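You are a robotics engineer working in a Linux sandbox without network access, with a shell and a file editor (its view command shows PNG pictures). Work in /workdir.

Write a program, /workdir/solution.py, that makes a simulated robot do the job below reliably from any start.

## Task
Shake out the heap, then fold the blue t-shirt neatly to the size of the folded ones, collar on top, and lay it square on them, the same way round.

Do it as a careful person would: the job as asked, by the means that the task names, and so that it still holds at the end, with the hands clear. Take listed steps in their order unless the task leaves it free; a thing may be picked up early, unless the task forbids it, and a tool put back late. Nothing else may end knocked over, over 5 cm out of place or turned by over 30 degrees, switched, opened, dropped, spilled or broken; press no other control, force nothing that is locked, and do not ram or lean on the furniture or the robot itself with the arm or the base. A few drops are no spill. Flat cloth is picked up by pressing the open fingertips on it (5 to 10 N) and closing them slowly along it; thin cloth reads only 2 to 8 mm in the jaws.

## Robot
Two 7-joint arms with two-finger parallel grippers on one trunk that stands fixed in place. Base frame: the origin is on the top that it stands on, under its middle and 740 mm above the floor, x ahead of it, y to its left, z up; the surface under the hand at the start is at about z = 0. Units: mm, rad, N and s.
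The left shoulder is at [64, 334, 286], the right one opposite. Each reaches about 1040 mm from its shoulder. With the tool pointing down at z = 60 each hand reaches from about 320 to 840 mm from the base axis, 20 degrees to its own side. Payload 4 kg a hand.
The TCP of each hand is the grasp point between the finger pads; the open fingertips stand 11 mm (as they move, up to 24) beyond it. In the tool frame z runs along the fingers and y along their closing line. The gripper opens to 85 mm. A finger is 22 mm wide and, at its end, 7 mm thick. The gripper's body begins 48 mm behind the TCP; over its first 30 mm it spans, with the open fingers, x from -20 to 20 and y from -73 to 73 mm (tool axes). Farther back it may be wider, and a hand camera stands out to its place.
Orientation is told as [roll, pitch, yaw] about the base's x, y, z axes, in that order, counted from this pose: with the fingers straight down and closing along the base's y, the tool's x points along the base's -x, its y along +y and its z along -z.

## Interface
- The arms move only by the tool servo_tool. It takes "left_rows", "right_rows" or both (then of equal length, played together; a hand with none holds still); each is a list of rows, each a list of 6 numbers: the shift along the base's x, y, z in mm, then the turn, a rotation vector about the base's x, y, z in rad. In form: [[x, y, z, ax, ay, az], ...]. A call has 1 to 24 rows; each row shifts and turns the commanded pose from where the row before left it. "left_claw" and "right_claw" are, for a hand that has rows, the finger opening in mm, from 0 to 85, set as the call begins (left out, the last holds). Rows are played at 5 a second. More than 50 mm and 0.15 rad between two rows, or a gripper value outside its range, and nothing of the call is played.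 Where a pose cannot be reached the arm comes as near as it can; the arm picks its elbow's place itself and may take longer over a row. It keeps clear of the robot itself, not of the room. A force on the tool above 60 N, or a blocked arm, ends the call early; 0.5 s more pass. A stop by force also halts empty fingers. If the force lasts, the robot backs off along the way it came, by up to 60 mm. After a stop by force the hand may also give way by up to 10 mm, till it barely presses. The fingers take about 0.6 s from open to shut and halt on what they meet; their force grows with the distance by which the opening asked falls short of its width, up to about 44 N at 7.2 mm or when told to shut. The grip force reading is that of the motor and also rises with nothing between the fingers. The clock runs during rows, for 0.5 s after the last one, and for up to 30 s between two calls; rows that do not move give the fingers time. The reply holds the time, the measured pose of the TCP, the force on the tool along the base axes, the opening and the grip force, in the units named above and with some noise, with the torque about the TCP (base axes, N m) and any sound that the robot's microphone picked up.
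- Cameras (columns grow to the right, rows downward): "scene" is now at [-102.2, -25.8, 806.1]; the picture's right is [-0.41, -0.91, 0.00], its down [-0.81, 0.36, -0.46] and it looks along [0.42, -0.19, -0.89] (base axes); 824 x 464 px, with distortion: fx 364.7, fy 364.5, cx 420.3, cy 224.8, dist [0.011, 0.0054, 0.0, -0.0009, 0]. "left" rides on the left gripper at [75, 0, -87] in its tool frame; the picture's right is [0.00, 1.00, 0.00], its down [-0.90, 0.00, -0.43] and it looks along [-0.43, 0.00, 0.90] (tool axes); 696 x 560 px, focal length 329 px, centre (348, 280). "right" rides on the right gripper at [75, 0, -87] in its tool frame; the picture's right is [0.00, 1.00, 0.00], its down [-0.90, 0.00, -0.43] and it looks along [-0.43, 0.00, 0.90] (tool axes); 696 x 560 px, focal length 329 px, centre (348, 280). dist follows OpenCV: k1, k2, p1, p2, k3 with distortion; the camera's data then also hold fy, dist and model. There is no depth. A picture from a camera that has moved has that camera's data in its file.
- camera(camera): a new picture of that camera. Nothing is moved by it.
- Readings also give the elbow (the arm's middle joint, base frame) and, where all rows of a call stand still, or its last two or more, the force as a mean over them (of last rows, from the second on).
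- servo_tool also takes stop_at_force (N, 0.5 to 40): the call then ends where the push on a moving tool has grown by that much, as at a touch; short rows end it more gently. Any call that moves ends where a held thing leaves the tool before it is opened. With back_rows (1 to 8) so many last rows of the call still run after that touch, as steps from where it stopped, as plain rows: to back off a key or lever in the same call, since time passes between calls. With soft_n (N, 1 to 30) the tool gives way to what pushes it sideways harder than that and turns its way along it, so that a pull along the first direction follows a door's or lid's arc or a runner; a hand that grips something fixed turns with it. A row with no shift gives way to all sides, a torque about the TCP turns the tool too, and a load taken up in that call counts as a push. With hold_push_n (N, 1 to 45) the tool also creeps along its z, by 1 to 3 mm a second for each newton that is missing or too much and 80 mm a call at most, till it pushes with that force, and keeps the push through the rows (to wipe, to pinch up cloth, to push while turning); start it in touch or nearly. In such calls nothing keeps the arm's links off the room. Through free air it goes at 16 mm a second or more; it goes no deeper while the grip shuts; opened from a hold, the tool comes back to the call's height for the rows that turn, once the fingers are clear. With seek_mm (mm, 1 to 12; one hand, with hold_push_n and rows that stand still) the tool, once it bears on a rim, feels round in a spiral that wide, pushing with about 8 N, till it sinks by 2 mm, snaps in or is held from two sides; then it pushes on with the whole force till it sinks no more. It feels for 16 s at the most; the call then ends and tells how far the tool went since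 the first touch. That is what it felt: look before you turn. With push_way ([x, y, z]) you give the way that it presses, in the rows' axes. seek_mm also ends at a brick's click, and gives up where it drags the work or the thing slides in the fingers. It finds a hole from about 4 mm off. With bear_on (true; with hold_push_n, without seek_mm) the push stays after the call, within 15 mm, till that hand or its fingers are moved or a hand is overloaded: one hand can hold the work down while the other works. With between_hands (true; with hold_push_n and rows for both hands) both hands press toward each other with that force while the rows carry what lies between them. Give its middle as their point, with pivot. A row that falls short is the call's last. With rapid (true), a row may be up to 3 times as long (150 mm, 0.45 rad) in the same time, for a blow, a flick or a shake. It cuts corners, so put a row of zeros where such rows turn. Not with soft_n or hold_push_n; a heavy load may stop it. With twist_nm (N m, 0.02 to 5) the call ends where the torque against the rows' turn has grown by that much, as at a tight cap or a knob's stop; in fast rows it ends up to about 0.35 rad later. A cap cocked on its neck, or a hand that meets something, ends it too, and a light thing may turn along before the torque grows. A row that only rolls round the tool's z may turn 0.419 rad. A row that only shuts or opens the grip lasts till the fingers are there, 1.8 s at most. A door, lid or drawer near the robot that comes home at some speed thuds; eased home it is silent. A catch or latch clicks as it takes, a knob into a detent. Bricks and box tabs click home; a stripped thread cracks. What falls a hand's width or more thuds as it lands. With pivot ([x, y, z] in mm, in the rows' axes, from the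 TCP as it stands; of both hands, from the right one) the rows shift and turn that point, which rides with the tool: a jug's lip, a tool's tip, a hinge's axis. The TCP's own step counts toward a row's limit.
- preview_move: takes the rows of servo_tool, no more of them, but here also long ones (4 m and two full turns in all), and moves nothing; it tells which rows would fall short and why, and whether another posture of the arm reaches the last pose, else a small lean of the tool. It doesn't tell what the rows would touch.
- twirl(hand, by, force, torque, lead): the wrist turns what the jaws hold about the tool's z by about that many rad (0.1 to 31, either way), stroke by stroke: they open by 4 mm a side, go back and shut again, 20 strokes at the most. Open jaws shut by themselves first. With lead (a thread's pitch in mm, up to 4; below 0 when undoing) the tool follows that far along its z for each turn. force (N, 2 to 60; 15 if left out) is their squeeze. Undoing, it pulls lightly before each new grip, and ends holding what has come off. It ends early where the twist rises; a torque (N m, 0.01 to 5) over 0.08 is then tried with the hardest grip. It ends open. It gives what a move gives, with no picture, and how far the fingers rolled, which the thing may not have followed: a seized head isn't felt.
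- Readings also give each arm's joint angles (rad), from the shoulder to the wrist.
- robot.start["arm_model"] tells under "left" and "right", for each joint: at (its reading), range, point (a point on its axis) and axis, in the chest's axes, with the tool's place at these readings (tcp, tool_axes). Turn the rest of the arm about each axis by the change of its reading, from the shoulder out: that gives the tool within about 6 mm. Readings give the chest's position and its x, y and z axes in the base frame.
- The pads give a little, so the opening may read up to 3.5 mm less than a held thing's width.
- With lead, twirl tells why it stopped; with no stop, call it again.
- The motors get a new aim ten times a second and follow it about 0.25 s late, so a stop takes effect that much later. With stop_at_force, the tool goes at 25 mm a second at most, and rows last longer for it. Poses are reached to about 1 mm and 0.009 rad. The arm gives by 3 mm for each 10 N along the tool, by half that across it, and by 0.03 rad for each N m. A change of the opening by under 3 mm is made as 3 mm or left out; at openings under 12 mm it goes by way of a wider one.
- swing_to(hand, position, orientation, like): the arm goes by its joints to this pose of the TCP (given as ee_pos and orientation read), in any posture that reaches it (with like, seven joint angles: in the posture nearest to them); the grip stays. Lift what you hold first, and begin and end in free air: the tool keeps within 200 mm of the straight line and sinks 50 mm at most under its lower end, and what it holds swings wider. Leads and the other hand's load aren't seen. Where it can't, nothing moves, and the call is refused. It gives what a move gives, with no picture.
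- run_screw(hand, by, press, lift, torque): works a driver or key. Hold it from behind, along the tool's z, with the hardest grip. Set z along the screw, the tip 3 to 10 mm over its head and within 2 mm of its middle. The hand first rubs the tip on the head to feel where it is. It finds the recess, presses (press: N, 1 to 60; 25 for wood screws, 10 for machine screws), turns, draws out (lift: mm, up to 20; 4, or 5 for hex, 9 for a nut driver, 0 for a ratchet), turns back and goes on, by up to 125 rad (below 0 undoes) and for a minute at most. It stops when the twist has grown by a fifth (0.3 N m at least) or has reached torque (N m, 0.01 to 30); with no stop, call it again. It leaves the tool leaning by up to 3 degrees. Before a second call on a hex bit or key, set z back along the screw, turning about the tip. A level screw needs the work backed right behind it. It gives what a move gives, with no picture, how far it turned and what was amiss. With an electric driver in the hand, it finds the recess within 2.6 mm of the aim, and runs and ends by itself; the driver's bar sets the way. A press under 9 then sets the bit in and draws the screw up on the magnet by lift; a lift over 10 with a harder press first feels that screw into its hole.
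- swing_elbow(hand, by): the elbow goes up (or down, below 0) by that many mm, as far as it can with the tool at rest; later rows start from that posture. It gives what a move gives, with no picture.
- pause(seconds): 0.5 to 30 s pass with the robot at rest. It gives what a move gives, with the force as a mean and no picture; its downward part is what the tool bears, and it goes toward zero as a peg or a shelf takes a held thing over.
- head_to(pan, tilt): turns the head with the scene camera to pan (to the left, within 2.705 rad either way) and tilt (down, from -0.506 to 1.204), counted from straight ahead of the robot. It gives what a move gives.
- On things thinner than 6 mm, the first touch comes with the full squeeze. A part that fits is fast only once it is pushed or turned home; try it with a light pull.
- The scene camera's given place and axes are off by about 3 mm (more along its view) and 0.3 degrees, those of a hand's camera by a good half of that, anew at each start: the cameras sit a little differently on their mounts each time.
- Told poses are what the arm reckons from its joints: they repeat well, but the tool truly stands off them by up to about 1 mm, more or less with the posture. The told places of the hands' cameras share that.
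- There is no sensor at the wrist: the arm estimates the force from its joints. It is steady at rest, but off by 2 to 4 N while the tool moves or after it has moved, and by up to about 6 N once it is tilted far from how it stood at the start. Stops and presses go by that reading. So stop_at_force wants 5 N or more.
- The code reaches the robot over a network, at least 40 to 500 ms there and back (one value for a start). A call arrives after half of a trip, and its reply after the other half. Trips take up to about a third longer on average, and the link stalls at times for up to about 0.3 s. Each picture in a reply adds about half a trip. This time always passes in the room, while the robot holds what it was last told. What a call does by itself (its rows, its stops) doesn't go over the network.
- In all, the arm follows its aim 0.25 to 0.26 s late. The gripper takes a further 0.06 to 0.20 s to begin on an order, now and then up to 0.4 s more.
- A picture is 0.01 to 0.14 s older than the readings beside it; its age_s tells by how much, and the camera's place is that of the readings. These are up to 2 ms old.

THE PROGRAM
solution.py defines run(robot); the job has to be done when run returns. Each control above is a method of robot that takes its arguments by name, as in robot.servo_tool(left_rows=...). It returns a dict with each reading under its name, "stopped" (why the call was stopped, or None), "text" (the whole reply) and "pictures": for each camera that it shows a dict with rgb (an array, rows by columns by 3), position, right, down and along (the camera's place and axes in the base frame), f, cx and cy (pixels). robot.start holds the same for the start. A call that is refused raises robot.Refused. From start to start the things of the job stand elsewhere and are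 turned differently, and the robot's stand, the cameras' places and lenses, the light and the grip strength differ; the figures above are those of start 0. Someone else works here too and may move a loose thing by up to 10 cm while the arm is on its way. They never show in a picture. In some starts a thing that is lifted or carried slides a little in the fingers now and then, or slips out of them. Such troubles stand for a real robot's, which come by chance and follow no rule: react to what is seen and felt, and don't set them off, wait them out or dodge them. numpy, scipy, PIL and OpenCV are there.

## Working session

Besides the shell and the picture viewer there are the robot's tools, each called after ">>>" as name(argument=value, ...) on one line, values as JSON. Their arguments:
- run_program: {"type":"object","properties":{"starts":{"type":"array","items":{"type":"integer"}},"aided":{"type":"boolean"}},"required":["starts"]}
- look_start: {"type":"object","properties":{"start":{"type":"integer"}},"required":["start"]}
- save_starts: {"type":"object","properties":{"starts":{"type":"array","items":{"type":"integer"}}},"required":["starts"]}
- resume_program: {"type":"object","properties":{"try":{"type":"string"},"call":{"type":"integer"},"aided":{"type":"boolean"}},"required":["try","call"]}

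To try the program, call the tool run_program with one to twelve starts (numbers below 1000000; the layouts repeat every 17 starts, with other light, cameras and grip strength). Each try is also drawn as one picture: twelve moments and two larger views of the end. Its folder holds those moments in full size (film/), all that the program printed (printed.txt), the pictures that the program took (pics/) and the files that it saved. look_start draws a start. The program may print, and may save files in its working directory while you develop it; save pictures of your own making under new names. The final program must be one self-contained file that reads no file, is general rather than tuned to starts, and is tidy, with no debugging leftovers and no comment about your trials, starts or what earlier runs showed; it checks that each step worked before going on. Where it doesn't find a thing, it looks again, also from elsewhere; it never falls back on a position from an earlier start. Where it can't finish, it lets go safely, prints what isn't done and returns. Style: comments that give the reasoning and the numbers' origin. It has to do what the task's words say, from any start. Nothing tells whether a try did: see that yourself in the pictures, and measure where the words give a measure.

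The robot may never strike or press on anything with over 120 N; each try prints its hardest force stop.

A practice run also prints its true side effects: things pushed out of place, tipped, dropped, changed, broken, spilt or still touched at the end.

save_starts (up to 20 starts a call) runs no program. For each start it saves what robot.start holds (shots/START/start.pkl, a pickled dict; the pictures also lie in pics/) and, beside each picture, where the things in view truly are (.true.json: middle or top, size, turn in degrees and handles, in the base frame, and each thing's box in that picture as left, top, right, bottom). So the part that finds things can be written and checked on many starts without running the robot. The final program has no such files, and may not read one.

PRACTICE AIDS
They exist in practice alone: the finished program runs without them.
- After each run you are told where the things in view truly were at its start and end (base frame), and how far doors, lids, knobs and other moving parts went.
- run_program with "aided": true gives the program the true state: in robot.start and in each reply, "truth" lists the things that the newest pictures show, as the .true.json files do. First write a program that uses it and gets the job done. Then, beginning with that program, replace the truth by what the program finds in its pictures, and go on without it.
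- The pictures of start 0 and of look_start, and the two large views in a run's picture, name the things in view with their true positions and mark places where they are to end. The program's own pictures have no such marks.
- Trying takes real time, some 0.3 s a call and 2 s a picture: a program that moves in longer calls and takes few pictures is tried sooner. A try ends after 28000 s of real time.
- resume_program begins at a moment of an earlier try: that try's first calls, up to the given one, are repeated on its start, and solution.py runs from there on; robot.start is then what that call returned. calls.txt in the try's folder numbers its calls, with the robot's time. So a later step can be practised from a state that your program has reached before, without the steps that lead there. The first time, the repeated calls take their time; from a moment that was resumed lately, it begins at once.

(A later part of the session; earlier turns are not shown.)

```bash
cd /workdir && cat src/b_shape.py
```

```text
# Half of the flat shirt's outline: across from the middle, and down from the collar's corners.
OUTLINE = np.array([[0, 15], [30, 12], [57, 0], [155, 49], [215, 88], [272, 134], [209, 225], [168, 205],
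                    [163, 478], [0, 478]], float)
LENGTH = OUTLINE[-1, 1]
SLEEVE_GRIP = np.array([208.0, 98.0])
HOLD = 12.0


def box_of(mask):
    (x, y), (a, b), angle = cv2.minAreaRect(PLAN[mask].astype(np.float32))
    return np.array([x, y]), np.array([a, b]), np.radians(angle)


def area(mask):
    return mask.sum() * CELL ** 2


def filled(mask):
    return area(mask) / box_of(mask)[1].prod()


def depth_in(mask):
    """Signed distance from the mask's edge in mm, above zero inside."""
    inside, outside = ndimage.distance_transform_edt(mask), ndimage.distance_transform_edt(~mask)
    return CELL * np.where(mask, inside - 0.5, 0.5 - outside)


def corner(mask, region, way, inset):
    """A point of the mask in the region, inset from its edge, as far as it gets in the direction way."""
    points = PLAN[(depth_in(mask) >= inset) & region]
    if not len(points):
        raise Trouble('no cloth where a corner should be')
    reach = points @ unit(way)
    return points[reach > reach.max() - 2].mean(0)


class Axes:
    """A shirt's own frame on the table: u across it, v from the collar to the hem."""

    def __init__(self, origin, angle):
        self.origin, self.angle = np.asarray(origin, float), angle
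        self.u, self.v = heading(angle), heading(angle - np.pi / 2)

    def out(self, points):
        return self.origin + np.asarray(points, float) @ np.array([self.u, self.v])

    def into(self, points):
        return (np.asarray(points, float) - self.origin) @ np.array([self.u, self.v]).T


def along_line(corners, step=6.0):
    parts = [np.linspace(a, b, max(2, int(np.linalg.norm(b - a) / step)), endpoint=False)
             for a, b in zip(corners[:-1], corners[1:])]
    return np.concatenate(parts)


SLEEVE_EDGE = along_line(np.concatenate([[[90, 16]], OUTLINE[3:6], [[235, 188]]]), 4.0)
COLLAR_EDGE = along_line(np.concatenate([[[-140, 42]], OUTLINE[2:0:-1] * [-1, 1], OUTLINE[:3], [[95, 19]]]))
NEAR_CORNER = OUTLINE[8] * [-1, 1]
NEAR_EDGE = along_line(np.array([[-167, 250], NEAR_CORNER, [60, LENGTH]]))


def fit_edge(mask, points, angles, anchor, region):
    """Lays points of the outline along the mask's edge. Gives their frame and how far each one misses it."""
    depth = depth_in(mask)
    inner = points + 12 * (np.array([0, 150]) - points) / np.linalg.norm([0, 150] - points, axis=1, keepdims=True)
    places = PLAN[::2, ::2][((np.abs(depth) < 5) & region)[::2, ::2]]
    if not len(places):
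        raise Trouble('the shirt has no edge where it was laid')
    found = []
    for angle in np.radians(angles):
        turned = Axes([0, 0], angle)
        origins = places - turned.out(anchor)
        miss = np.minimum(np.abs(lookup(depth, origins[:, None] + turned.out(points), -99)), 15).mean(1)
        miss += 15 * (lookup(depth, origins[:, None] + turned.out(inner), -99) < 0).mean(1)
        found.append((miss.min(), *origins[miss.argmin()], 100 * angle))
    rough = np.array(min(found)[1:])

    def placed(shift):
        return Axes((rough + shift)[:2], (rough + shift)[2] / 100)

    def misses(shift):
        return lookup(depth, placed(shift).out(points), -99)
    shift = optimize.least_squares(misses, np.ones(3), loss='cauchy', f_scale=3, diff_step=0.1).x
    return placed(shift), misses(shift)


def free_sleeve(shirt):
    """The sleeve that hangs nearest to the robot: how well it fits, its side of u and the shirt's frame."""
    fits = []
    for side in (1, -1):
        axes, misses = fit_edge(shirt, SLEEVE_EDGE * [side, 1], 90 + side * np.arange(15, 72, 4),
                                OUTLINE[5] * [side, 1], X < X[shirt].min() + 50)
        fits.append((np.minimum(np.abs(misses), 15).mean(), side, axes))
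    return min(fits)




def table_corner(top):
    """Where the table's far edge (x) meets its right one (y)."""
    far, right = np.where(top, X, -1e3).max(0), np.where(top, Y, 1e3).min(1)
    rough = np.percentile(far[top.any(0)], 70), np.percentile(right[top.any(1)], 30)
    return np.array([np.median(far[np.abs(Y[0] - rough[1] - 115) < 85]),
                     np.median(right[np.abs(X[:, 0] - rough[0] + 90) < 60])])


def profile(mask, axes):
    """A folded shirt's two ends along v, and its two sides along u in rows 20 mm apart."""
    u, v = axes.into(PLAN[mask]).T
    rows = np.arange(v.min() + 30, v.max() - 12, 20)
    if len(rows) < 6:
        raise Trouble('the folded shirt is not seen whole')
    sides = np.array([(row.min(), row.max()) for row in (u[np.abs(v - k) < 3] for k in rows)])
    print('outline v', v.min().round(), v.max().round(), '\n   near', sides[:, 0].round(), '\n   far ', sides[:, 1].round())  # dbg
    return (v.min(), v.max()), rows, sides


def centred(mask, axes):
    """The frame on a folded shirt's middle line, from the collar on; its length and its widths."""
    (start, end), rows, sides = profile(mask, axes)
    slope, offset = np.polyfit(rows[1:], sides[1:].mean(1), 1)
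    return Axes(axes.out([offset + slope * start, start]), axes.angle + np.arctan(slope)), end - start, np.ptp(sides, axis=1)


def end_corners(mask, axes, inset):
    """Spots (u, v) in the two corners at the end that lies away from the collar."""
    u, v = axes.into(PLAN[mask]).T
    band = u[np.abs(v - v.max() + 45) < 8]
    inset = min(inset, (np.ptp(band) - 108) / 2)
    if inset < 0:
        raise Trouble('the end is too narrow for both hands')
    spots = {}
    for hand, across in (('left', band.min() + inset), ('right', band.max() - inset)):
        edge = min(v[np.abs(u - across - k) < 3].max() for k in (-inset / 2 * SIDE[hand], 10 * SIDE[hand]))
        spots[hand] = np.array([across, edge - HOLD])
    print('corners', spots)  # dbg
    return spots
```

```bash
cd /workdir && cat src/c_job.py
```

```text
AT_TABLE = (-0.2, 1.05)
AT_HANGING = (-0.15, 0.7)
PARK = {'left': np.array([470.0, 330.0, 330.0]), 'right': np.array([470.0, -480.0, 330.0])}
HEM_GRIP = 148.0
RISE = 49.0
TAPER = {'left': 15, 'right': 44}
PATIENCE = 300  # dbg


class Job:
    def __init__(self, robot):
        self.robot = robot
        self.arms = Arms(robot)
        self.eyes = Eyes(robot)

    # Looking

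    def park(self, hands=HANDS):
        for hand in hands:
            self.arms.swing(hand, PARK[hand], inward(hand, 20))

    def look_down(self, spot):
        turn = inward('left', 10)
        self.arms.go('left', at(spot, 440) - turn @ HAND_CAMERA, turn)
        return self.eyes.look('left')

    def survey(self):
        eyes = self.eyes
        self.park()
        view = eyes.scene(*AT_TABLE)
        eyes.calibrate('scene', view, (X > 50) & (X < 480) & (Y > -350))
        top = view.table_top()
        for hand in HANDS:
            near = eyes.look(hand)
            eyes.calibrate(hand, near, opened(top, 8))
        rough, fine = table_corner(top), table_corner(near.table_top())
        eyes.shift['scene'] = fine - rough if np.abs(fine - rough).max() < 20 else np.zeros(2)
        view.origin += at(eyes.shift['scene'], 0)
        self.far, self.right = rough + eyes.shift['scene']
        things = blobs(self.cloth_plan(view, 4), 2500)
        if len(things) < 2:
            raise Trouble('the heap and the pile are not both seen')
        heap, self.pile = sorted(things[:2], key=filled)
        print('table', self.far, self.right, eyes.shift, 'fill', [(round(filled(t), 2), *box_of(t)[:2]) for t in things])  # dbg
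        self.measure_pile(heap)

    def measure_pile(self, beside):
        middle, near = box_of(self.pile)[0], grown(self.pile, 30) & ~grown(beside, 6)
        views = [self.look_down(middle + [ahead, 0]) for ahead in (90, -10)]
        inner = PLAN[depth_in(self.pile) > 35]

        def likeness(z):
            return np.corrcoef([v.sample(v.hue[..., 1], np.c_[inner, np.full(len(inner), z)], 0) for v in views])[0, 1]
        self.height = max(np.arange(10.0, 120), key=likeness)
        top = largest(opened(self.cloth_plan(views[1], self.height - 4) & near, 4), 'the pile')
        middle, sizes, angle = box_of(top)
        printed = (views[1].plan(views[1].printed(), self.height) > 0.5) & top
        if area(printed) < 1500:
            raise Trouble('the print on the pile is not seen')
        k = max(range(4), key=lambda k: (PLAN[printed].mean(0) - middle) @ heading(angle + k * np.pi / 2))
        self.length, self.width = sizes[k % 2] + 8, sizes[1 - k % 2] + 4
        down = heading(angle + k * np.pi / 2)
        self.goal = Axes(middle - down * self.length / 2, np.radians(bearing(down) + 90))
        self.print_at = self.goal.into(PLAN[printed].mean(0))
        print('pile', middle, bearing(down), self.width, self.length, self.height, likeness(self.height), self.print_at, area(printed))  # dbg

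    def cloth_plan(self, view, z):
        blue = opened(view.plan(view.blue, z, -1) > 0, 2)
        return ndimage.binary_fill_holes(closed(blue, 2)) & (Y > self.right - 80) & (X < self.far + 180)

    def shirt_plan(self, view, z):
        return largest(opened(self.cloth_plan(view, z) & ~grown(self.pile, 8), 3), 'the shirt')

    def look_at_table(self, z=4.0):
        """The scene camera's view and the shirt in it. Follows the pile if someone has moved it."""
        view = self.eyes.scene(*AT_TABLE)
        middle, sizes, _ = box_of(self.pile)
        for thing in blobs(self.cloth_plan(view, 4), 8000):
            place, size, _ = box_of(thing)
            if 15 < np.linalg.norm(place - middle) < 130 and np.abs(np.sort(size) - np.sort(sizes)).max() < 15 and filled(thing) > 0.8:
                self.pile = thing
                print('pile moved', place)  # dbg
        return view, self.shirt_plan(view, z)

    # Shaking out

    def pick_up(self):
        """Takes the shirt where it lies thickest and says with which hand."""
        arms = self.arms
        try:
            shirt = self.look_at_table(30)[1] & ~grown(self.pile, 35) & (X < self.far - 20) & (Y > self.right + 20)
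        except Trouble:
            shirt = np.zeros_like(self.pile)
        depth = depth_in(shirt)
        on_table = shirt.any() and depth.max() > 12
        spot = PLAN[blobs(depth > 0.8 * depth.max(), 1)[0]].mean(0) if on_table else box_of(self.pile)[0]
        floor = 0 if on_table else self.height + 10
        hand = 'right' if spot[1] < 0 else 'left'
        turn = arms.reachable(hand, at(spot, floor + 15), inward(hand, 0, 20) @ LEANS)
        arms.go(hand, at(spot, 250) + [120, 0, 0], turn, claw=50)
        for z in (60, 35, 12) if on_table and area(shirt) < 80000 else ():
            arms.go(hand, at(spot, z), turn, claw=50)
            if arms.close(hand):
                break
            arms.open([hand], 50)
        else:
            arms.pinch({hand: (spot, -90 * SIDE[hand])}, spot + [20, 0], stack=floor)
        arms.go(hand, at(spot, floor + 250) + [60, 0, 0])
        return hand

    def hang_pose(self, hand, ahead=0.45):
        return np.array([min(400.0, self.far - 120), -40.0, 855.0]), frame([ahead, -0.87 * SIDE[hand], -0.2], UP)

    def hang_from(self, holder):
        arms, free = self.arms, OTHER[holder]
        if free in arms.holding:
            arms.open([free], 85)
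            place, turn = arms.pose(free)
            arms.go(free, place - 70 * turn[:, 2])
        top, turn = self.hang_pose(holder)
        waiting = at(top, 420) + [100, SIDE[free] * 290, 0], frame([0.2, -SIDE[free], -0.05], UP)
        arms.move({holder: [(top, turn)], free: [waiting]})
        if arms.last[free + '_joint angles'][0] > 0.5:
            arms.swing(free, *waiting)

    def lowest_tip(self, views, top):
        points = np.moveaxis(np.mgrid[-170:171:4, -170:171:4, -620:-150:3], 0, -1).reshape(-1, 3) + top
        for view, cloth, margin in views:
            points = points[view.off(cloth, points) < margin]
        if len(points) < 50:
            raise Trouble('the hanging shirt is not seen')
        low = np.sort(points[:, 2])[5]
        lowest = points[points[:, 2] <= low + 3.5]
        seed = lowest[np.argmin(np.linalg.norm(lowest - lowest.mean(0), axis=1))]
        tip = points[(points[:, 2] < low + 10) & (np.linalg.norm(points[:, :2] - seed[:2], axis=1) < 35)]
        print('tip', tip.mean(0).round(), low, 'spread', np.ptp(tip, axis=0), len(tip))  # dbg
        return at(tip.mean(0), low + 2)

    def take_lowest(self, holder, depth):
        arms, eyes, free = self.arms, self.eyes, OTHER[holder]
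        top, turn = arms.place(holder), frame([-0.3, -SIDE[free], 0.05], UP)
        way, views = turn[:, 2], []

        def look_from(place):
            arms.go(free, place - 62 * UP, turn, claw=85)
            view = eyes.look(free)
            views.insert(0, (view, view.hanging(), 1.5))
        view = eyes.scene(*AT_HANGING)
        sheet = np.moveaxis(np.mgrid[0:1, -100:101:5, -620:-150:4], 0, -1).reshape(-1, 3) + top
        seen = sheet[view.off(view.hanging(), sheet) < 1]
        if len(seen) < 20:
            raise Trouble('the hanging shirt is not seen')
        for ahead in (135, -5):
            look_from(at(top, np.sort(seen[:, 2])[3] + 20) + [ahead, 190 * SIDE[free], 0])
        view = eyes.scene(*AT_HANGING)
        views.append((view, view.cloth(), 8))
        look_from(self.lowest_tip(views, top) - 105 * at(way, 0))
        grasp = self.lowest_tip(views, top) + depth * UP + (TIP + 3) * way
        arms.move({free: [(grasp - 90 * way, turn), (grasp, turn)]}, step=30)
        if not arms.close(free):
            arms.open([free], 85)
            arms.go(free, grasp - 150 * way)
            return None
        return top[2] - grasp[2]

    def hand_over(self, old, length):
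        new = OTHER[old]
        span = max(0.7 * length, 200) - 40
        level = at(self.hang_pose(new)[0], 620) + [0, SIDE[new] * 0.3 * span, 0]
        aside = level + [0, SIDE[old] * span, -40]
        self.arms.move({new: [(level, frame([0.2, -SIDE[new], -0.2], UP))],
                        old: [(aside, frame([0.4, -SIDE[old], -0.5], UP))]})
        self.hang_from(new)

    def shake_out(self, holder, at_sleeve):
        """Hand over hand to the lowest tip, until two opposite tips are held. Gives the span to hold them at."""
        self.hang_from(holder)
        grips = misses = 0
        while misses < 4:
            self.arms.shake(90)
            length = self.take_lowest(holder, 10 + 6 * min(misses, 2))
            print('length', length)  # dbg
            if length is None:
                misses += 1
                self.arms.go(holder, *self.hang_pose(holder, (0.45, 1.4, 0.0)[misses % 3]))
            elif at_sleeve and grips == 0 and length > 440:
                return length - 12
            elif (grips >= 1 and length > 440) or (grips >= 2 and length > 400) or grips >= 4:
                return max(length - 22, 220)
            else:
                self.hand_over(holder, length)
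                holder, grips, misses = OTHER[holder], grips + 1, 0
        raise Trouble('the hanging shirt could not be gripped')

    def lay_diagonal(self, span):
        arms = self.arms
        middle = np.clip(Y[self.pile].min() - 275, self.right + 195, self.right + 265)

        def both(x, z, tilt, ahead=0):
            return {h: [([x, middle + SIDE[h] * span / 2, max(z, 60 * SIDE[h])], inward(h, tilt, ahead))] for h in HANDS}
        arms.move(both(420, 485, 55))
        arms.shake(70)
        end = self.far - 85
        start = max(end - 330, 200)
        legs = both(start, 365, 45, 15), both(start + 50, 250, 40), both(end, 20, 35)
        arms.move({h: sum((leg[h] for leg in legs), []) for h in HANDS})
        arms.let_go(['left'], 50)
        self.park(['left'])

    def take_sleeve(self):
        """The left hand pinches the laid shirt's free sleeve. Says whether it has that alone, and the right one the hem."""
        arms, shirt = self.arms, self.look_at_table()[1]
        miss, side, axes = free_sleeve(shirt)
        found = miss < 2.6 and 25 < side * (np.degrees(axes.angle) - 90) < 70
        print('diagonal', miss, side, axes.origin, np.degrees(axes.angle), area(shirt))  # dbg
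        if found:
            spot, azimuth = axes.out(SLEEVE_GRIP * [side, 1]), bearing(axes.v)
        else:
            spot, azimuth = corner(shirt, (Y > self.right + 100) & (X > 135), [-1, 0], HOLD), -90
        if azimuth > 0:
            arms.go('left', at(spot, 250) + [150, 100, 0], downward(10))
        arms.pinch({'left': (spot, azimuth)}, PLAN[shirt].mean(0), lean=21 if azimuth < 0 else -9)
        arms.go('left', at(spot, 130))
        if azimuth > 0:
            arms.go('left', at(spot, 300) + [150, 0, 0], downward(0))
        return found and arms.last['left_opening'] < 5.5, side < 0 and area(shirt) > 68000

    # Laying flat

    def sag(self):
        """How far the held edge hangs under the line between the hands."""
        view, (left, right) = self.eyes.scene(*AT_HANGING), map(self.arms.place, HANDS)
        cloth, plumb = view.cloth(), np.outer(np.arange(120), -UP)
        return np.median([np.argmax(view.sample(cloth, left + k * (right - left) + plumb, 0) > 0.5) for k in (0.5, 0.6, 0.7)])

    def hold_side(self, span, twist):
        """Holds the shirt up by sleeve and hem, spreads the hands till it is taut and shakes it. Gives the span."""
        arms = self.arms

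        def spread():
            return {'left': [([380, span - 335, 500 + RISE], downward(twist - 90, 8))], 'right': [([380, -335, 500], inward('right', 25))]}
        arms.move({h: [([380, arms.place(h)[1], path[0][0][2] - 170], inward(h, 20))] + path for h, path in spread().items()})
        for _ in range(3):
            sag = self.sag()
            print('sag', sag, span)  # dbg
            if sag < 20:
                break
            span += min(3 + 2 * sag ** 2 / span, 25)
            arms.move(spread())
        arms.shake(60)
        print('sag', self.sag(), span)  # dbg
        return span

    def lay_side(self, span, twist, brush):
        collar = min(Y[self.pile].min() - 10, self.right + LENGTH + 45)
        foot = np.clip(self.far - 360, 165, 200)
        stations = [(150, -28), (160, 30), (300, 45), (300, -28)] * brush
        stations += [(90, -28), (105, 10), (foot, 40), (foot + 155, 190), (foot + 245, 300)]
        nearest, places = {'left': 90, 'right': 195}, {}
        for h in HANDS:
            drop = HEM_GRIP + RISE * (h == 'left') + OUTLINE[:, 0].max()
            places[h] = np.array([(max(x, nearest[h]), collar - SLEEVE_GRIP[1], drop - down)
                                  for x, down in stations + [(foot + drop - 46, drop - 16)]])
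        offset = ((places['left'] - places['right']) ** 2).sum(1)
        places['right'][:, 1] -= np.sqrt(span ** 2 + RISE ** 2 - offset)
        paths = {'left': [(p, downward(twist - 90, 8)) for p in places['left'][:-1]],
                 'right': [(p, inward('right', 20)) for p in places['right'][:-1]]}
        self.arms.move({h: paths[h] + [(places[h][-1], inward(h, 16, -9))] for h in HANDS})
        return self.laid(Axes([foot + 230, collar - 15], 0))

    def laid(self, guess):
        """Finds the laid shirt's frame, how far its edges are off a flat shirt's, and whether the print shows."""
        view, shirt = self.look_at_table()
        depth, hem = depth_in(shirt), guess.out(NEAR_CORNER)
        near = np.linalg.norm(PLAN - hem, axis=2) < 110 + max(0, -lookup(depth, [hem])[0])
        axes, _ = fit_edge(shirt, np.r_[COLLAR_EDGE, NEAR_EDGE], np.arange(-16, 17, 4), NEAR_CORNER, near)
        misses = [np.percentile(np.abs(lookup(depth, axes.out(edge), -99)), 85) for edge in (NEAR_EDGE, COLLAR_EDGE)]
        misses.append(max(0, axes.into(PLAN[shirt])[:, 0].min() + 250))
        printed = area((view.plan(view.printed()) > 0.5) & shirt)
        print('laid', axes.origin, round(np.degrees(axes.angle), 1), 'print', printed, 'near/collar/sleeve', np.round(misses), 'grips', [axes.into(self.arms.place(h)[:2]) for h in HANDS])  # dbg
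        return axes, misses, printed > 1500

    def pull_straight(self, axes):
        """Drags the laid shirt till it is taut across and square to the table."""
        arms = self.arms
        ends = axes.out([[0, 0], [0, LENGTH]])[:, 0]
        goal = Axes([max(self.far - 20 - self.width / 2, ends.max()), axes.origin[1]], 0)
        spots = {h: axes.into(arms.place(h)[:2]) for h in HANDS}
        spots = {h: goal.out([max(u, HEM_GRIP + RISE * (h == 'left') - 10), v]) for h, (u, v) in spots.items()}
        over = max(0, max(x for x, _ in spots.values()) - self.far - 110)
        arms.move({h: [(at(spots[h] - [over, 0], 16), None)] for h in HANDS})
        return self.laid(goal)

    def take_near_side(self, axes, at_tip):
        """Pinches the near sleeve, at its tip or on its top edge, and the near hem corner."""
        shirt = self.look_at_table()[1] & (Y > self.right + 2)
        v = axes.into(PLAN)[..., 1]
        sleeve = (v < 230) & (X > 135)
        spots = {'left': corner(shirt, sleeve, -axes.u - 0.3 * axes.v, 14),
                 'right': corner(shirt, v > 300, -axes.u + axes.v, HOLD)}
        if not at_tip:
            tip = corner(shirt, v < 230, -axes.u - 0.3 * axes.v, 3)
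            back = np.clip(np.linalg.norm(axes.into(tip) - OUTLINE[2] * [-1, 1]) - 195, 18, 44)
            print('tip', axes.into(tip), back)  # dbg
            spots['left'] = corner(shirt, sleeve & (np.abs(np.linalg.norm(PLAN - tip, axis=2) - back) < 3), -axes.v, 11)
        self.arms.pinch({h: (spots[h], bearing(SIDE[h] * axes.v)) for h in HANDS}, axes.out([0, 300]), 9 if at_tip else 21)
        print('near', {h: axes.into(self.arms.place(h)[:2]) for h in HANDS})  # dbg

    def turn_over(self, axes):
        """Lets go of the far side and takes the near one. Gives a span at which that is sure to be slack."""
        arms = self.arms
        arms.move({h: [(arms.place(h) + [-25, 0, 55], None), ([self.far - 65, arms.place(h)[1], 55], None)] for h in HANDS})
        arms.let_go(HANDS, 50)
        self.take_near_side(axes, False)
        return min(np.linalg.norm(arms.place('left') - arms.place('right')), 368.0)

    def lay_flat(self):
        """Lays the shirt and turns it over until it lies flat on its front. Gives its frame, or None."""
        span = 350.0
        for turns in range(5):
            for twist, brush in ((25, False), (45, True)):
                span = self.hold_side(span, twist)
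                axes, (side, collar, sleeve), front = self.lay_side(span, twist, brush)
                ready = turns and not front and side < 20 and abs(np.degrees(axes.angle)) < 8
                if side > 45 or (sleeve < 40 and not (ready and collar > 16)):
                    break
            if ready and collar < 20:
                axes, (side, collar, sleeve), _ = self.pull_straight(axes)
                if max(side, collar) < 12 + turns and sleeve < 45:
                    return axes
            if side > 45 or collar > 100 or turns - front >= 3:
                break
            if self.arms.last['time_s'] > PATIENCE: break  # dbg
            span = self.turn_over(axes)
        self.hold_side(span, 0)
        return None

    def open_out(self):
        holder, at_sleeve = self.pick_up(), False
        for _ in range(5):
            self.lay_diagonal(self.shake_out(holder, at_sleeve))
            holder, (at_sleeve, at_hem) = 'left', self.take_sleeve()
            if at_sleeve and at_hem:
                axes, at_sleeve = self.lay_flat(), False
                if axes:
                    return axes
            if self.arms.last['time_s'] > PATIENCE - 60: break  # dbg
        raise Trouble('the shirt would not lie flat')

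    # Folding

    def fold_side(self, axes, side):
        """Carries the held sleeve and hem corner over the crease on that side of u."""
        arms, paths = self.arms, {}
        for h in HANDS:
            start = flat = axes.into(arms.place(h)[:2])
            if h == 'left':
                root = OUTLINE[2] * [side, 1]
                flat = root + np.linalg.norm(start - root) * heading(np.radians(35)) * [side, 1] + [0, 22]
            flap = side * (flat[0] + 11) - (self.width / 2 - TAPER[h])
            land = flat - [side * (2 * flap - 10), 0]
            lean = -np.degrees(np.arcsin(arms.pose(h)[1][1, 2])) * SIDE[h]
            print('fold', side, h, start, land)  # dbg
            paths[h] = [(at(axes.out(start + k * (land - start)), 14 + lift * flap),
                         inward(h, lean, (0 if side > 0 else 28) * k))
                        for k, lift in ((0.2, 0.45), (0.5, 0.7), (0.8, 0.45), (1.0, 0.0))]
        arms.move(paths, step=30)
        arms.let_go(HANDS)

    def fold_half(self, axes):
        arms = self.arms
        self.park()
        self.look_down(axes.out([0, 200])); self.park(['left'])  # dbg
        shirt = self.look_at_table(10)[1]
        axes, length, widths = centred(shirt, axes)
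        if abs(length - LENGTH) > 30 or not -45 < widths.max() - self.width < 20 or widths.min() < 0.5 * self.width:
            raise Trouble(f'the sides did not fold straight ({length:.0f} by {widths.min():.0f} to {widths.max():.0f} mm)')
        spots = end_corners(shirt & (Y > self.right + 2), axes, 20)
        arms.pinch({h: (axes.out(spots[h]), bearing(SIDE[h] * axes.v)) for h in HANDS}, axes.out([0, LENGTH / 2]), 15, 3)
        fold = self.length + 9
        arc = [(0.08, 0.25), (0.25, 0.6), (0.5, 0.85), (0.8, 0.5), (1.0, 0.0)]
        arms.move({h: [(at(axes.out([u, v + k * (2 * (fold - v) + 25)]), 22 + lift * (v - fold)), arms.pose(h)[1]) for k, lift in arc]
                   for h, (u, v) in spots.items()})
        arms.let_go(HANDS)
        return axes

    # Stacking

    def take_folded(self, axes):
        self.park()
        self.look_at_table()
        shirt = self.shirt_plan(self.look_down(axes.out([0, self.length / 2])), 12)
        _, length, widths = centred(shirt, axes)
        if not -35 < length - self.length < 20 or not -45 < widths.max() - self.width < 20:
            raise Trouble(f'the folded shirt is not the size of the others ({length:.0f} by {widths.max():.0f} mm)')
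        self.measure_pile(shirt)
        self.look_down(axes.out([0, self.length / 2]))
        spots = end_corners(shirt, axes, 28)
        self.arms.pinch({h: (axes.out(spots[h]), bearing(SIDE[h] * axes.u)) for h in HANDS}, axes.out([0, self.length / 2]), 27, 5)

    def stack(self, axes):
        arms, goal = self.arms, self.goal
        across = (arms.place('right') - arms.place('left')) * [0.5, 0.5, 0]
        turns = {h: arms.pose(h)[1] for h in HANDS}
        hang = self.height + self.length - 15
        first, last = max(-18, (175 - goal.origin[0]) / goal.v[0]), self.length - HOLD - 5
        turned = np.radians(bearing(-goal.u) - bearing(across))
        lifted = (arms.place('left') + across)[:2] - 60 * axes.v
        stations = [(lifted, 110, 0, 0), (lifted, hang + 30, 0, 0)]
        stations += [(lifted + k * (goal.out([0, 370 - goal.origin[0]]) - lifted), hang + 40, k, 15 * k) for k in (0.25, 0.5, 0.75, 1)]
        stations += [(goal.out([0, first]), hang + 15, 1, 30), (goal.out([0, last]), self.height + 15, 1, 30)]
        paths = {h: [] for h in HANDS}
        for middle, z, k, lean in stations:
            spin = Rotation.from_rotvec(at(goal.u, 0) * np.radians(lean)) * Rotation.from_rotvec(UP * k * turned)
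            for h in HANDS:
                paths[h].append((at(middle, z) - SIDE[h] * spin.apply(across) * [1, 1, 0], spin.as_matrix() @ turns[h]))
        arms.move({h: path[:-1] for h, path in paths.items()})
        arms.move({h: path[-1:] for h, path in paths.items()}, step=25)
        arms.let_go(HANDS)
        self.park()

    def check_stack(self):
        goal = self.goal
        view = self.look_down(goal.out([0, self.length / 2]))
        top = largest(self.cloth_plan(view, self.height + 12) & grown(self.pile, 120), 'the pile')
        u, v = goal.into(PLAN[top]).T
        over = np.array([-u.min() - self.width / 2, u.max() - self.width / 2, -v.min(), v.max() - self.length])
        printed = (view.plan(view.printed(), self.height + 32) > 0.5) & top
        off = goal.into(PLAN[printed].mean(0)) - self.print_at if area(printed) > 1500 else np.full(2, np.inf)
        print('check over', over, 'print off', off, area(printed))  # dbg
        self.park(['left'])
        self.eyes.scene(0.45, 1.1)  # dbg
        if over.max() > 22 or np.abs(off).max() > 65:
            raise Trouble('the shirt does not lie square on the pile')

    def fold_and_stack(self):
        axes = self.open_out()
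        self.fold_side(axes, 1)
        self.take_near_side(axes, True)
        self.fold_side(axes, -1)
        axes = self.fold_half(axes)
        self.take_folded(axes)
        self.stack(axes)
        self.check_stack()

    def put_down(self):
        """Lowers whatever is held onto the clear middle of the table, lets go and parks."""
        arms = self.arms
        for _ in range(3):
            try:
                arms.still(HANDS, 2)
                arms.holding = {h for h in arms.holding if arms.has_cloth(h)}
                if arms.holding:
                    arms.move({h: [(at(arms.place(h), max(arms.place(h)[2], 280)), None)] for h in HANDS}, slack=80)
                    apart = {h: 110 if len(arms.holding) == 2 else 0 if h in arms.holding else 330 for h in HANDS}
                    arms.move({h: [([self.far - 190, -150 + SIDE[h] * apart[h], z if h in arms.holding else 330], inward(h, 30))
                                   for z in (max(arms.place(h)[2], 330), 80)] for h in HANDS}, slack=400)
                break
            except (Trouble, self.robot.Refused) as trouble:
                print(f'While putting the shirt down: {trouble}.')
        arms.open(HANDS, 50)
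        for hand in HANDS:
            try:
                arms.go(hand, arms.place(hand) + max(0, 250 - arms.place(hand)[2]) * UP, slack=80)
            except (Trouble, self.robot.Refused) as trouble:
                print(f'While lifting the {hand} hand: {trouble}.')
        self.park()


def run(robot):
    job = Job(robot)
    job.survey()
    for _ in range(5):
        try:
            job.fold_and_stack()
            print('The shirt lies folded on the pile.')
            return
        except (Trouble, robot.Refused) as trouble:
            print(f'Starting again: {trouble}.')
            job.put_down()
        if job.arms.last['time_s'] > 200: break  # dbg
    print('Not done: the shirt is not folded on the pile.')
```

```bash
cd /workdir && sed -i "s/arms.last\['left_opening'\] < 5.5/arms.last['left_opening'] < 3.95/" src/c_job.py && cat dev/dry.py && cat dev/sum.sh && cat dev/build.py && cat dev/tail.py && ls runs | tail -30
```

```text
exec(open('dev/fake.py').read())
import sys
d=glob.glob('runs/'+(sys.argv[1] if len(sys.argv)>1 else '027_start40')+'*')[0]
files=[(f,pic(f)['tag'],f.split('_')[-1][:-4]) for f in sorted(glob.glob(d+'/p*.pkl'))]
r=Fake(int(d.split('start')[1])%17); r.verbose=len(sys.argv)>2; stage=['']; pos=[0]; lastpic={}
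def wrap(name):
    f=getattr(Job,name)
    def g(self,*a,**k):
        stage.append(name)
        if r.verbose: print('==',name)
        try: return f(self,*a,**k)
        finally: stage.pop()
    setattr(Job,name,g)
for n in open('dev/stages.txt').read().split():
    if hasattr(Job,n): wrap(n)
def cam(camera):
    if stage[-1]=="check_stack" and camera=="scene": return {"pictures":{camera:pic(lastpic[("fold_half","scene")])}}
    key=(stage[-1],camera)
    nxt=[i for i in range(pos[0],len(files)) if files[i][1:]==key]
    if nxt and (nxt[0]==pos[0] or key not in lastpic or lastpic.get('last')!=key): pos[0]=nxt[0]+1; lastpic[key]=files[nxt[0]][0]
    lastpic['last']=key
    return {'pictures':{camera:pic(lastpic[key])}}
r.camera=cam
run(r); print(r.t)
#!/bin/bash
for d in $(ls -d runs/$1* | sort -t t -k3 -n); do echo "--- $d"; awk '/^#[0-9]+ [a-z_]+ t [0-9]/{t=$4} /^(length|sag|diagonal|laid|check|Starting|While|Not done|The shirt|pile moved|Traceback|[A-Za-z]*Error)/{ if ($1=="length") printf "L%d ",$2; else if ($1=="sag") printf "s%d@%d,d%d@%d ",$2,$3,$5,$7; else print "[" t "] " $0}' $d/log.txt | sed 's/array//g; s/np.float[0-9]*//g; s/near\/collar\/sleeve//; s/\.[0-9]\{3,\}//g; s/  */ /g' | cut -c1-200; done
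import sys,glob,base64,re,os
# build.py [experiment.py] [state.st ...]
src=''.join(open(f).read() for f in sorted(glob.glob('/workdir/src/*.py')))
exp=''; states=[]
for a in sys.argv[1:]:
    if a.endswith('.py'): exp+=open(a).read()
    if a.endswith('.st'):
        n=int(os.path.basename(a)[1:].split('_')[0]); t=0; d=os.path.dirname(a)
        for l in open(d+'/log.txt'):
            m=re.match(r'#(\d+) \w+ t ([\d.]+)',l)
            if m and int(m[1])<=n: t=float(m[2])
        states.append((t,n,int(d.split('start')[1]),base64.b64encode(open(a,'rb').read()).decode())); print(a,t,n)
stages=open('/workdir/dev/stages.txt').read().split()
import pickle
st=pickle.load(open('/workdir/shots/0/start.pkl','rb'))
out=src+'\n'+exp+'\nSTAGES=%r\nSTATES=%r\nMODEL=%r\n'%(stages,states,{k:st[k] for k in('arm_model','chest position')})+open('/workdir/dev/tail.py').read()
open('/workdir/solution.py','w').write(out); compile(out,'s','exec'); print('built')

# ---------------- development wrapper ----------------
import time as _time, pickle as _pickle, base64 as _b64, traceback as _tb, zlib as _zlib
_LOG=open('log.txt','w',buffering=1); _print=print; _T0=_time.time()
np.set_printoptions(precision=1,suppress=True,linewidth=200)
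def print(*a): _print(*a,file=_LOG)
class Proxy:
    def __init__(s,r,n0): s._r=r; s.start=r.start; s.Refused=r.Refused; s.n=n0; s.truth=None; s.last=r.start; s.stage=''
    def __getattr__(s,name):
        f=getattr(s._r,name)
        def call(**kw):
            s.n+=1
            try: rep=f(**kw)
            except s.Refused as e:
                print('#%d'%s.n,name,'REFUSED',e); raise
            if 'left_ee_pos' in rep: s.last=rep
            nrows=max([len(v) for k,v in kw.items() if k.endswith('_rows')]+[0])
            print('#%d'%s.n,name,'t',rep.get('time_s'),'real %.0f'%(_time.time()-_T0),{k:(v if not isinstance(v,list) else np.round(v,2).tolist()) for k,v in kw.items() if not k.endswith('_rows')},nrows,'STOP %s'%rep['stopped'] if rep.get('stopped') else '')
            for h in('left','right'):
                if h+'_ee_pos' in rep and (h+'_rows' in kw or kw.get('hand')==h): print('     ',h[0],rep[h+'_ee_pos'],'F',rep.get(h+'_mean force') or rep[h+'_ft_force'],'op',rep[h+'_opening'],rep[h+'_grip_force'],np.round(rep[h+'_joint angles'],1).tolist())
            for l in rep['text'].split('\n'):
                if not l.startswith(('left_','right_','chest','head','time_s','truth','taken','left joints','right joints')) and l.strip(): print('      >>',l[:260])
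            for t in rep.get('truth') or []:
                if t['name']=='blue t-shirt':
                    s.truth=t
                    if name=='camera': print('      truth',t['own_corners'],t['neck'],t['lies_open'],t['top_z'])
            for c,p in (rep.get('pictures') or {}).items():
                _pickle.dump(dict(p,truth=s.truth,alltruth=rep.get('truth'),tag=s.stage,hands={h:(s.last[h+'_ee_pos'],s.last[h+'_orientation']) for h in('left','right')}),open('p%03d_%s.pkl'%(s.n,c),'wb'))
            return rep
        return call
def _pack(x): return ('AXES',x.origin,x.angle) if isinstance(x,Axes) else x
def _unpack(x): return Axes(*x[1:]) if isinstance(x,tuple) and isinstance(x[0],str) and x[0]=='AXES' else x
def _state(job):
    return dict(job={k:_pack(v) for k,v in job.__dict__.items() if k not in('robot','arms','eyes')},hue=job.eyes.table_hue,shift=job.eyes.shift,head=job.eyes.head,holding=job.arms.holding,aim=job.arms.aim)
def _wrap(name):
    f=getattr(Job,name)
    def g(self,*a,**k):
        r=self.robot; print('== %s @%d'%(name,r.n),[x for x in a if isinstance(x,(str,float,int))]); old=r.stage; r.stage=name
        try: open('s%03d_%s.st'%(r.n,name),'wb').write(_zlib.compress(_pickle.dumps(dict(_state(self),args=[('AXES',x.origin,x.angle) if isinstance(x,Axes) else x for x in a],kw=k))))
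        except Exception as e: print('no state',e)
        try: return f(self,*a,**k)
        finally: r.stage=old
    setattr(Job,name,g)
for _n in STAGES:
    if hasattr(Job,_n): _wrap(_n)
_run=run
def run(robot):
    global START
    r=Proxy(robot,0); job=None
    try:
        if not STATES and 'experiment' not in globals(): _run(r)
        else:
            st={}
            if STATES:
                first=robot.start
                if 'left_ee_pos' not in first: first=r.pause(seconds=0.5)
                r.start=r.last=dict(first,**MODEL)
                def miss(s):
                    aim=_pickle.loads(_zlib.decompress(_b64.b64decode(s[3])))['aim']
                    return abs(s[0]-first['time_s'])+sum(np.abs(aim[h][0]-first[h+'_ee_pos']).sum() for h in HANDS)/10
                t,n,START,blob=min(STATES,key=miss); r.n+=n; print('resumed',t,n,START,first['time_s'])
                st=_pickle.loads(_zlib.decompress(_b64.b64decode(blob)))
            job=Job(r)
            if st: job.__dict__.update({k:_unpack(v) for k,v in st['job'].items()}); job.eyes.table_hue=st['hue']; job.eyes.shift=st.get('shift',{}); job.eyes.head=st['head']; job.arms.holding=st['holding']; job.arms.aim=st['aim']
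            experiment(job,*[Axes(*x[1:]) if isinstance(x,tuple) and x[0]=='AXES' else x for x in st.get('args',())])
    except Exception:
        print(_tb.format_exc()); _print(_tb.format_exc()[-300:])
    if job is not None: open('s%03d_end.st'%r.n,'wb').write(_zlib.compress(_pickle.dumps(dict(_state(job),args=(),kw={}))))
    _print('calls',r.n,'t',r.last.get('time_s'),'real %.0f'%(_time.time()-_T0))
028_start58
028_start59
028_start61
029_start62
029_start63
029_start64
029_start65
029_start66
029_start67
029_start68
029_start69
029_start70
029_start71
029_start72
029_start73
033_start71
033_start74
033_start75
033_start76
033_start77
033_start78
033_start79
033_start80
033_start81
033_start82
033_start83
033_start84
034_start62
035_start62
036_start62
```

```bash
cd /workdir && diff dev/src_v8/c_job.py src/c_job.py; cat dev/fake.py
```

```text
175,176c175,176
<     def shake_out(self, holder):
<         """Hand over hand to the lowest tip, until two opposite tips are held. Gives their distance."""
---
>     def shake_out(self, holder, at_sleeve):
>         """Hand over hand to the lowest tip, until two opposite tips are held. Gives the span to hold them at."""
185a186,187
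>             elif at_sleeve and grips == 0 and length > 440:
>                 return length - 12
187c189
<                 return length
---
>                 return max(length - 22, 220)
209c211
<         """The left hand pinches the laid shirt's free sleeve. Says whether the right one holds the hem."""
---
>         """The left hand pinches the laid shirt's free sleeve. Says whether it has that alone, and the right one the hem."""
215,216c217
<             spot = axes.out(SLEEVE_GRIP * [side, 1])
<             azimuth = min(70, bearing(axes.out(OUTLINE[4] * [side, 1]) - axes.out(OUTLINE[3] * [side, 1])))
---
>             spot, azimuth = axes.out(SLEEVE_GRIP * [side, 1]), bearing(axes.v)
221c222
<         arms.pinch({'left': (spot, azimuth)}, PLAN[shirt].mean(0), lean=9 if azimuth < 0 else -9)
---
>         arms.pinch({'left': (spot, azimuth)}, PLAN[shirt].mean(0), lean=21 if azimuth < 0 else -9)
225c226
<         return found and side < 0 and area(shirt) > 68000
---
>         return found and arms.last['left_opening'] < 3.95, side < 0 and area(shirt) > 68000
229,230c230,231
<     def drape(self):
<         """How far the held edge sags under the line between the hands, and the lower hem corner under the armpit."""
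---
>     def sag(self):
>         """How far the held edge hangs under the line between the hands."""
232,236c233,234
<         cloth, plumb = view.cloth(), np.outer(np.arange(480), -UP)
<         sag = np.median([np.argmax(view.sample(cloth, left + k * (right - left) + plumb, 0) > 0.5) for k in (0.5, 0.6, 0.7)])
<         sheet = view.sample(cloth, right + np.outer(np.arange(-60, 231, 10), [0, 1, 0])[:, None] + plumb, 0) > 0.5
<         lowest = (largest(sheet, 'the hanging shirt') * np.arange(480)).max(1)
<         return sag, lowest[:13].max() - lowest[16:].min()
---
>         cloth, plumb = view.cloth(), np.outer(np.arange(120), -UP)
>         return np.median([np.argmax(view.sample(cloth, left + k * (right - left) + plumb, 0) > 0.5) for k in (0.5, 0.6, 0.7)])
238c236
<     def hold_side(self, span, rise, lift_at=400):
---
>     def hold_side(self, span, twist):
243,251c241,246
<             return {'left': [([400, span - 335, 500 + rise], inward('left', 40))], 'right': [([400, -335, 500], inward('right', 40))]}
<         arms.move({h: [([lift_at, arms.place(h)[1], path[0][0][2] - 170], inward(h, 30))] + path for h, path in spread().items()})
<         for tries in range(4):
<             arms.shake(60)
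<             sag, droop = self.drape()
<             print('sag', sag, span, 'droop', droop, 'rise', rise)  # dbg
<             wider = min(5 + 8 * sag ** 2 / (3 * span), 22) if sag >= 15 and tries < 2 else 0
<             lower = min(droop / 5, 25, rise + 10) if droop > (50 if tries else 65) and tries < 3 else 0
<             if not wider and not lower:
---
>             return {'left': [([380, span - 335, 500 + RISE], downward(twist - 90, 8))], 'right': [([380, -335, 500], inward('right', 25))]}
>         arms.move({h: [([380, arms.place(h)[1], path[0][0][2] - 170], inward(h, 20))] + path for h, path in spread().items()})
>         for _ in range(3):
>             sag = self.sag()
>             print('sag', sag, span)  # dbg
>             if sag < 20:
253c248
<             span, rise = span + wider, rise - lower
---
>             span += min(3 + 2 * sag ** 2 / span, 25)
255c250,252
<         return span, rise
---
>         arms.shake(60)
>         print('sag', self.sag(), span)  # dbg
>         return span
257c254
<     def lay_side(self, span, rise, brush=False):
---
>     def lay_side(self, span, twist, brush):
261,263c258,259
<         stations += [(90, -28), (105, 10), (foot, 40), (foot + 155, 190)]
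<         nearest, ahead = {'left': 90, 'right': 195}, {'left': 0.04, 'right': 0.075}
<         places = {}
---
>         stations += [(90, -28), (105, 10), (foot, 40), (foot + 155, 190), (foot + 245, 300)]
>         nearest, places = {'left': 90, 'right': 195}, {}
265c261
<             drop = HEM_GRIP + rise * (h == 'left') + OUTLINE[:, 0].max()
---
>             drop = HEM_GRIP + RISE * (h == 'left') + OUTLINE[:, 0].max()
269,270c265,268
<         places['right'][:, 1] -= np.sqrt(span ** 2 + rise ** 2 - offset)
<         self.arms.move({h: [(p, inward(h, 15 + p[2] / 20, ahead[h] * p[2] - 10)) for p in places[h]] for h in HANDS})
---
>         places['right'][:, 1] -= np.sqrt(span ** 2 + RISE ** 2 - offset)
>         paths = {'left': [(p, downward(twist - 90, 8)) for p in places['left'][:-1]],
>                  'right': [(p, inward('right', 20)) for p in places['right'][:-1]]}
>         self.arms.move({h: paths[h] + [(places[h][-1], inward(h, 16, -9))] for h in HANDS})
285c283
<     def pull_straight(self, axes, rise):
---
>     def pull_straight(self, axes):
291c289
<         spots = {h: goal.out([max(u, HEM_GRIP + rise * (h == 'left') - 10), v]) for h, (u, v) in spots.items()}
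---
>         spots = {h: goal.out([max(u, HEM_GRIP + RISE * (h == 'left') - 10), v]) for h, (u, v) in spots.items()}
304,305c302,305
<             from_tip = np.linalg.norm(PLAN - corner(shirt, v < 230, -axes.u, 3), axis=2)
<             spots['left'] = corner(shirt, sleeve & (np.abs(from_tip - 44) < 3), -axes.v, 11)
---
>             tip = corner(shirt, v < 230, -axes.u - 0.3 * axes.v, 3)
>             back = np.clip(np.linalg.norm(axes.into(tip) - OUTLINE[2] * [-1, 1]) - 195, 18, 44)
>             print('tip', axes.into(tip), back)  # dbg
>             spots['left'] = corner(shirt, sleeve & (np.abs(np.linalg.norm(PLAN - tip, axis=2) - back) < 3), -axes.v, 11)
310c310
<         """Lets go of the far side and takes the near one."""
---
>         """Lets go of the far side and takes the near one. Gives a span at which that is sure to be slack."""
314a315
>         return min(np.linalg.norm(arms.place('left') - arms.place('right')), 368.0)
318,324c319,325
<         span, rise, lift_at = 350.0, RISE, 400
<         for turns in range(6):
<             for brush in (False, True):
<                 span, rise = self.hold_side(span, rise, 400 if brush else lift_at)
<                 axes, (side, collar, sleeve), front = self.lay_side(span, rise, brush)
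<                 usable = turns and not front and max(side, collar) < 20 and abs(np.degrees(axes.angle)) < 8
<                 if not usable or sleeve < 45:
---
>         span = 350.0
>         for turns in range(5):
>             for twist, brush in ((25, False), (45, True)):
>                 span = self.hold_side(span, twist)
>                 axes, (side, collar, sleeve), front = self.lay_side(span, twist, brush)
>                 ready = turns and not front and side < 20 and abs(np.degrees(axes.angle)) < 8
>                 if side > 45 or (sleeve < 40 and not (ready and collar > 16)):
326,330c327,329
<             if side > 45 or collar > 100:
<                 break
<             if usable:
<                 axes, (side, collar, sleeve), _ = self.pull_straight(axes, rise)
<                 if max(side, collar) < 11 + turns and sleeve < 45:
---
>             if ready and collar < 20:
>                 axes, (side, collar, sleeve), _ = self.pull_straight(axes)
>                 if max(side, collar) < 12 + turns and sleeve < 45:
331a331,332
>             if side > 45 or collar > 100 or turns - front >= 3:
>                 break
333,335c334,335
<             self.turn_over(axes)
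<             span, rise, lift_at = 372.0, RISE, 200
<         self.hold_side(span, rise)
---
>             span = self.turn_over(axes)
>         self.hold_side(span, 0)
339c339
<         holder = self.pick_up()
---
>         holder, at_sleeve = self.pick_up(), False
341,345c341,346
<             self.lay_diagonal(max(self.shake_out(holder) - 22, 220))
<             axes = self.lay_flat() if self.take_sleeve() else None
<             if axes:
<                 return axes
<             holder = 'left'
---
>             self.lay_diagonal(self.shake_out(holder, at_sleeve))
>             holder, (at_sleeve, at_hem) = 'left', self.take_sleeve()
>             if at_sleeve and at_hem:
>                 axes, at_sleeve = self.lay_flat(), False
>                 if axes:
>                     return axes
# kinematic stand-in for the robot: checks reach along the rows
exec(open('/workdir/dev/load.py').read())
import kin
np.set_printoptions(precision=1,suppress=True,linewidth=200)
class Fake:
    Refused=RuntimeError
    def __init__(s,start=0):
        s.start=pickle.load(open(f'/workdir/shots/{start}/start.pkl','rb')); s.A={h:kin.Arm(s.start,h) for h in HANDS}
        s.q={h:np.array(s.start[h+'_joint angles']) for h in HANDS}; s.t=0; s.verbose=True
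    def rep(s):
        r={'stopped':None,'time_s':s.t}
        for h in HANDS:
            t,R,_,_=s.A[h].fk(s.q[h]); r[h+'_ee_pos']=t; r[h+'_orientation']=Rotation.from_matrix(R@LEVEL_TOOL).as_euler('xyz'); r[h+'_opening']=3; r[h+'_joint angles']=s.q[h]; r[h+'_mean force']=[0,0,0]
        return r
    def swivel(s,h):
        t,R,P,_=s.A[h].fk(s.q[h]); S,E,W=P[1],P[3],P[5]; n=unit(W-S); up=unit(UP-n*n[2])
        return np.degrees(np.arctan2((E-S)@np.cross(up,n),(E-S)@up))
    def gap(s):
        pts={}
        for h in HANDS:
            t,R,P,_=s.A[h].fk(s.q[h]); pts[h]=np.concatenate([np.linspace(P[0],P[1],5),np.linspace(P[1],P[3],10),np.linspace(P[3],P[5],10),np.linspace(P[5],t-70*R[:,2],8),[t+R@[75,0,-87]]])
        return np.linalg.norm(pts['left'][:,None]-pts['right'][None],axis=2).min()
    def servo_tool(s,**k):
        hs=[h for h in HANDS if h+'_rows' in k]; n=len(k[hs[0]+'_rows']); s.t+=0.2*n+0.8; assert n<=24
        pose={h:s.A[h].fk(s.q[h])[:2] for h in hs}; worst={h:0 for h in hs}; lim={h:np.zeros(7) for h in hs}; gap=1e3
        for i in range(n):
            for h in hs:
                row=np.array(k[h+'_rows'][i]); f=3 if k.get('rapid') else 1
                assert np.linalg.norm(row[:3])<=50*f and np.linalg.norm(row[3:])<=0.15*f,row
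                pose[h]=(pose[h][0]+row[:3],Rotation.from_rotvec(row[3:]).as_matrix()@pose[h][1])
                s.q[h],e=kin.ik(s.A[h],*pose[h],s.q[h]); worst[h]=max(worst[h],e); lim[h]=np.maximum(lim[h],np.abs(s.q[h])/s.A[h].rng[:,1])
            gap=min(gap,s.gap())
        for h in hs:
            bad=worst[h]>0.01 or lim[h].max()>0.985 or gap<100
            if s.verbose or bad: print('  ',h[0],n,pose[h][0].round(),'fingers',(pose[h][1][:,2]*100).round(),'q',s.q[h],'sw %.0f gap %.0f'%(s.swivel(h),gap),'LIMIT %s e %.2f'%(np.flatnonzero(lim[h]>0.985)+1,worst[h]) if bad else '')
        return s.rep()
    def swing_to(s,hand,position,orientation,like):
        R=Rotation.from_euler('xyz',orientation).as_matrix()@LEVEL_TOOL; rg=np.random.default_rng(0); out=[]
        for i in range(12):
            q,e=kin.ik(s.A[hand],np.array(position),R,np.array(like)+(i>0)*rg.normal(0,0.6,7))
            if e<1e-3: out.append(q)
        s.q[hand]=min(out,key=lambda q:np.linalg.norm(q-like)); s.t+=3
        if s.verbose: print('   swing',hand[0],np.round(position),s.q[hand],'sw %.0f'%s.swivel(hand))
        return s.rep()
    def pause(s,seconds): return s.rep()
    def head_to(s,**k): return s.rep()
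def load_state(job,f):
    st=pickle.loads(zlib.decompress(open(glob.glob(f)[0],'rb').read())); job.__dict__.update({k:Axes(*v[1:]) if isinstance(v,tuple) and isinstance(v[0],str) else v for k,v in st['job'].items()}); job.eyes.table_hue=st['hue']; job.eyes.shift=st.get('shift',{}); return st
def surveyed(d):
    s=int(d.split('start')[1]); job=Job(Fake(s%17)); job.robot.verbose=False
    seq=iter(sorted(glob.glob(d+'/p*.pkl'))); job.robot.camera=lambda camera:{'pictures':{camera:pic(next(seq))}}
    import io,contextlib
    job.measure_pile=lambda *a:None
    with contextlib.redirect_stdout(io.StringIO()): job.survey()
    del job.measure_pile
    return job
import functools,subprocess
surveyed=functools.lru_cache(None)(surveyed)
def picks(run,tags,cam='scene'): return subprocess.getoutput(f'python3 /workdir/dev/pick.py {run} {tags} {cam}').split()
```

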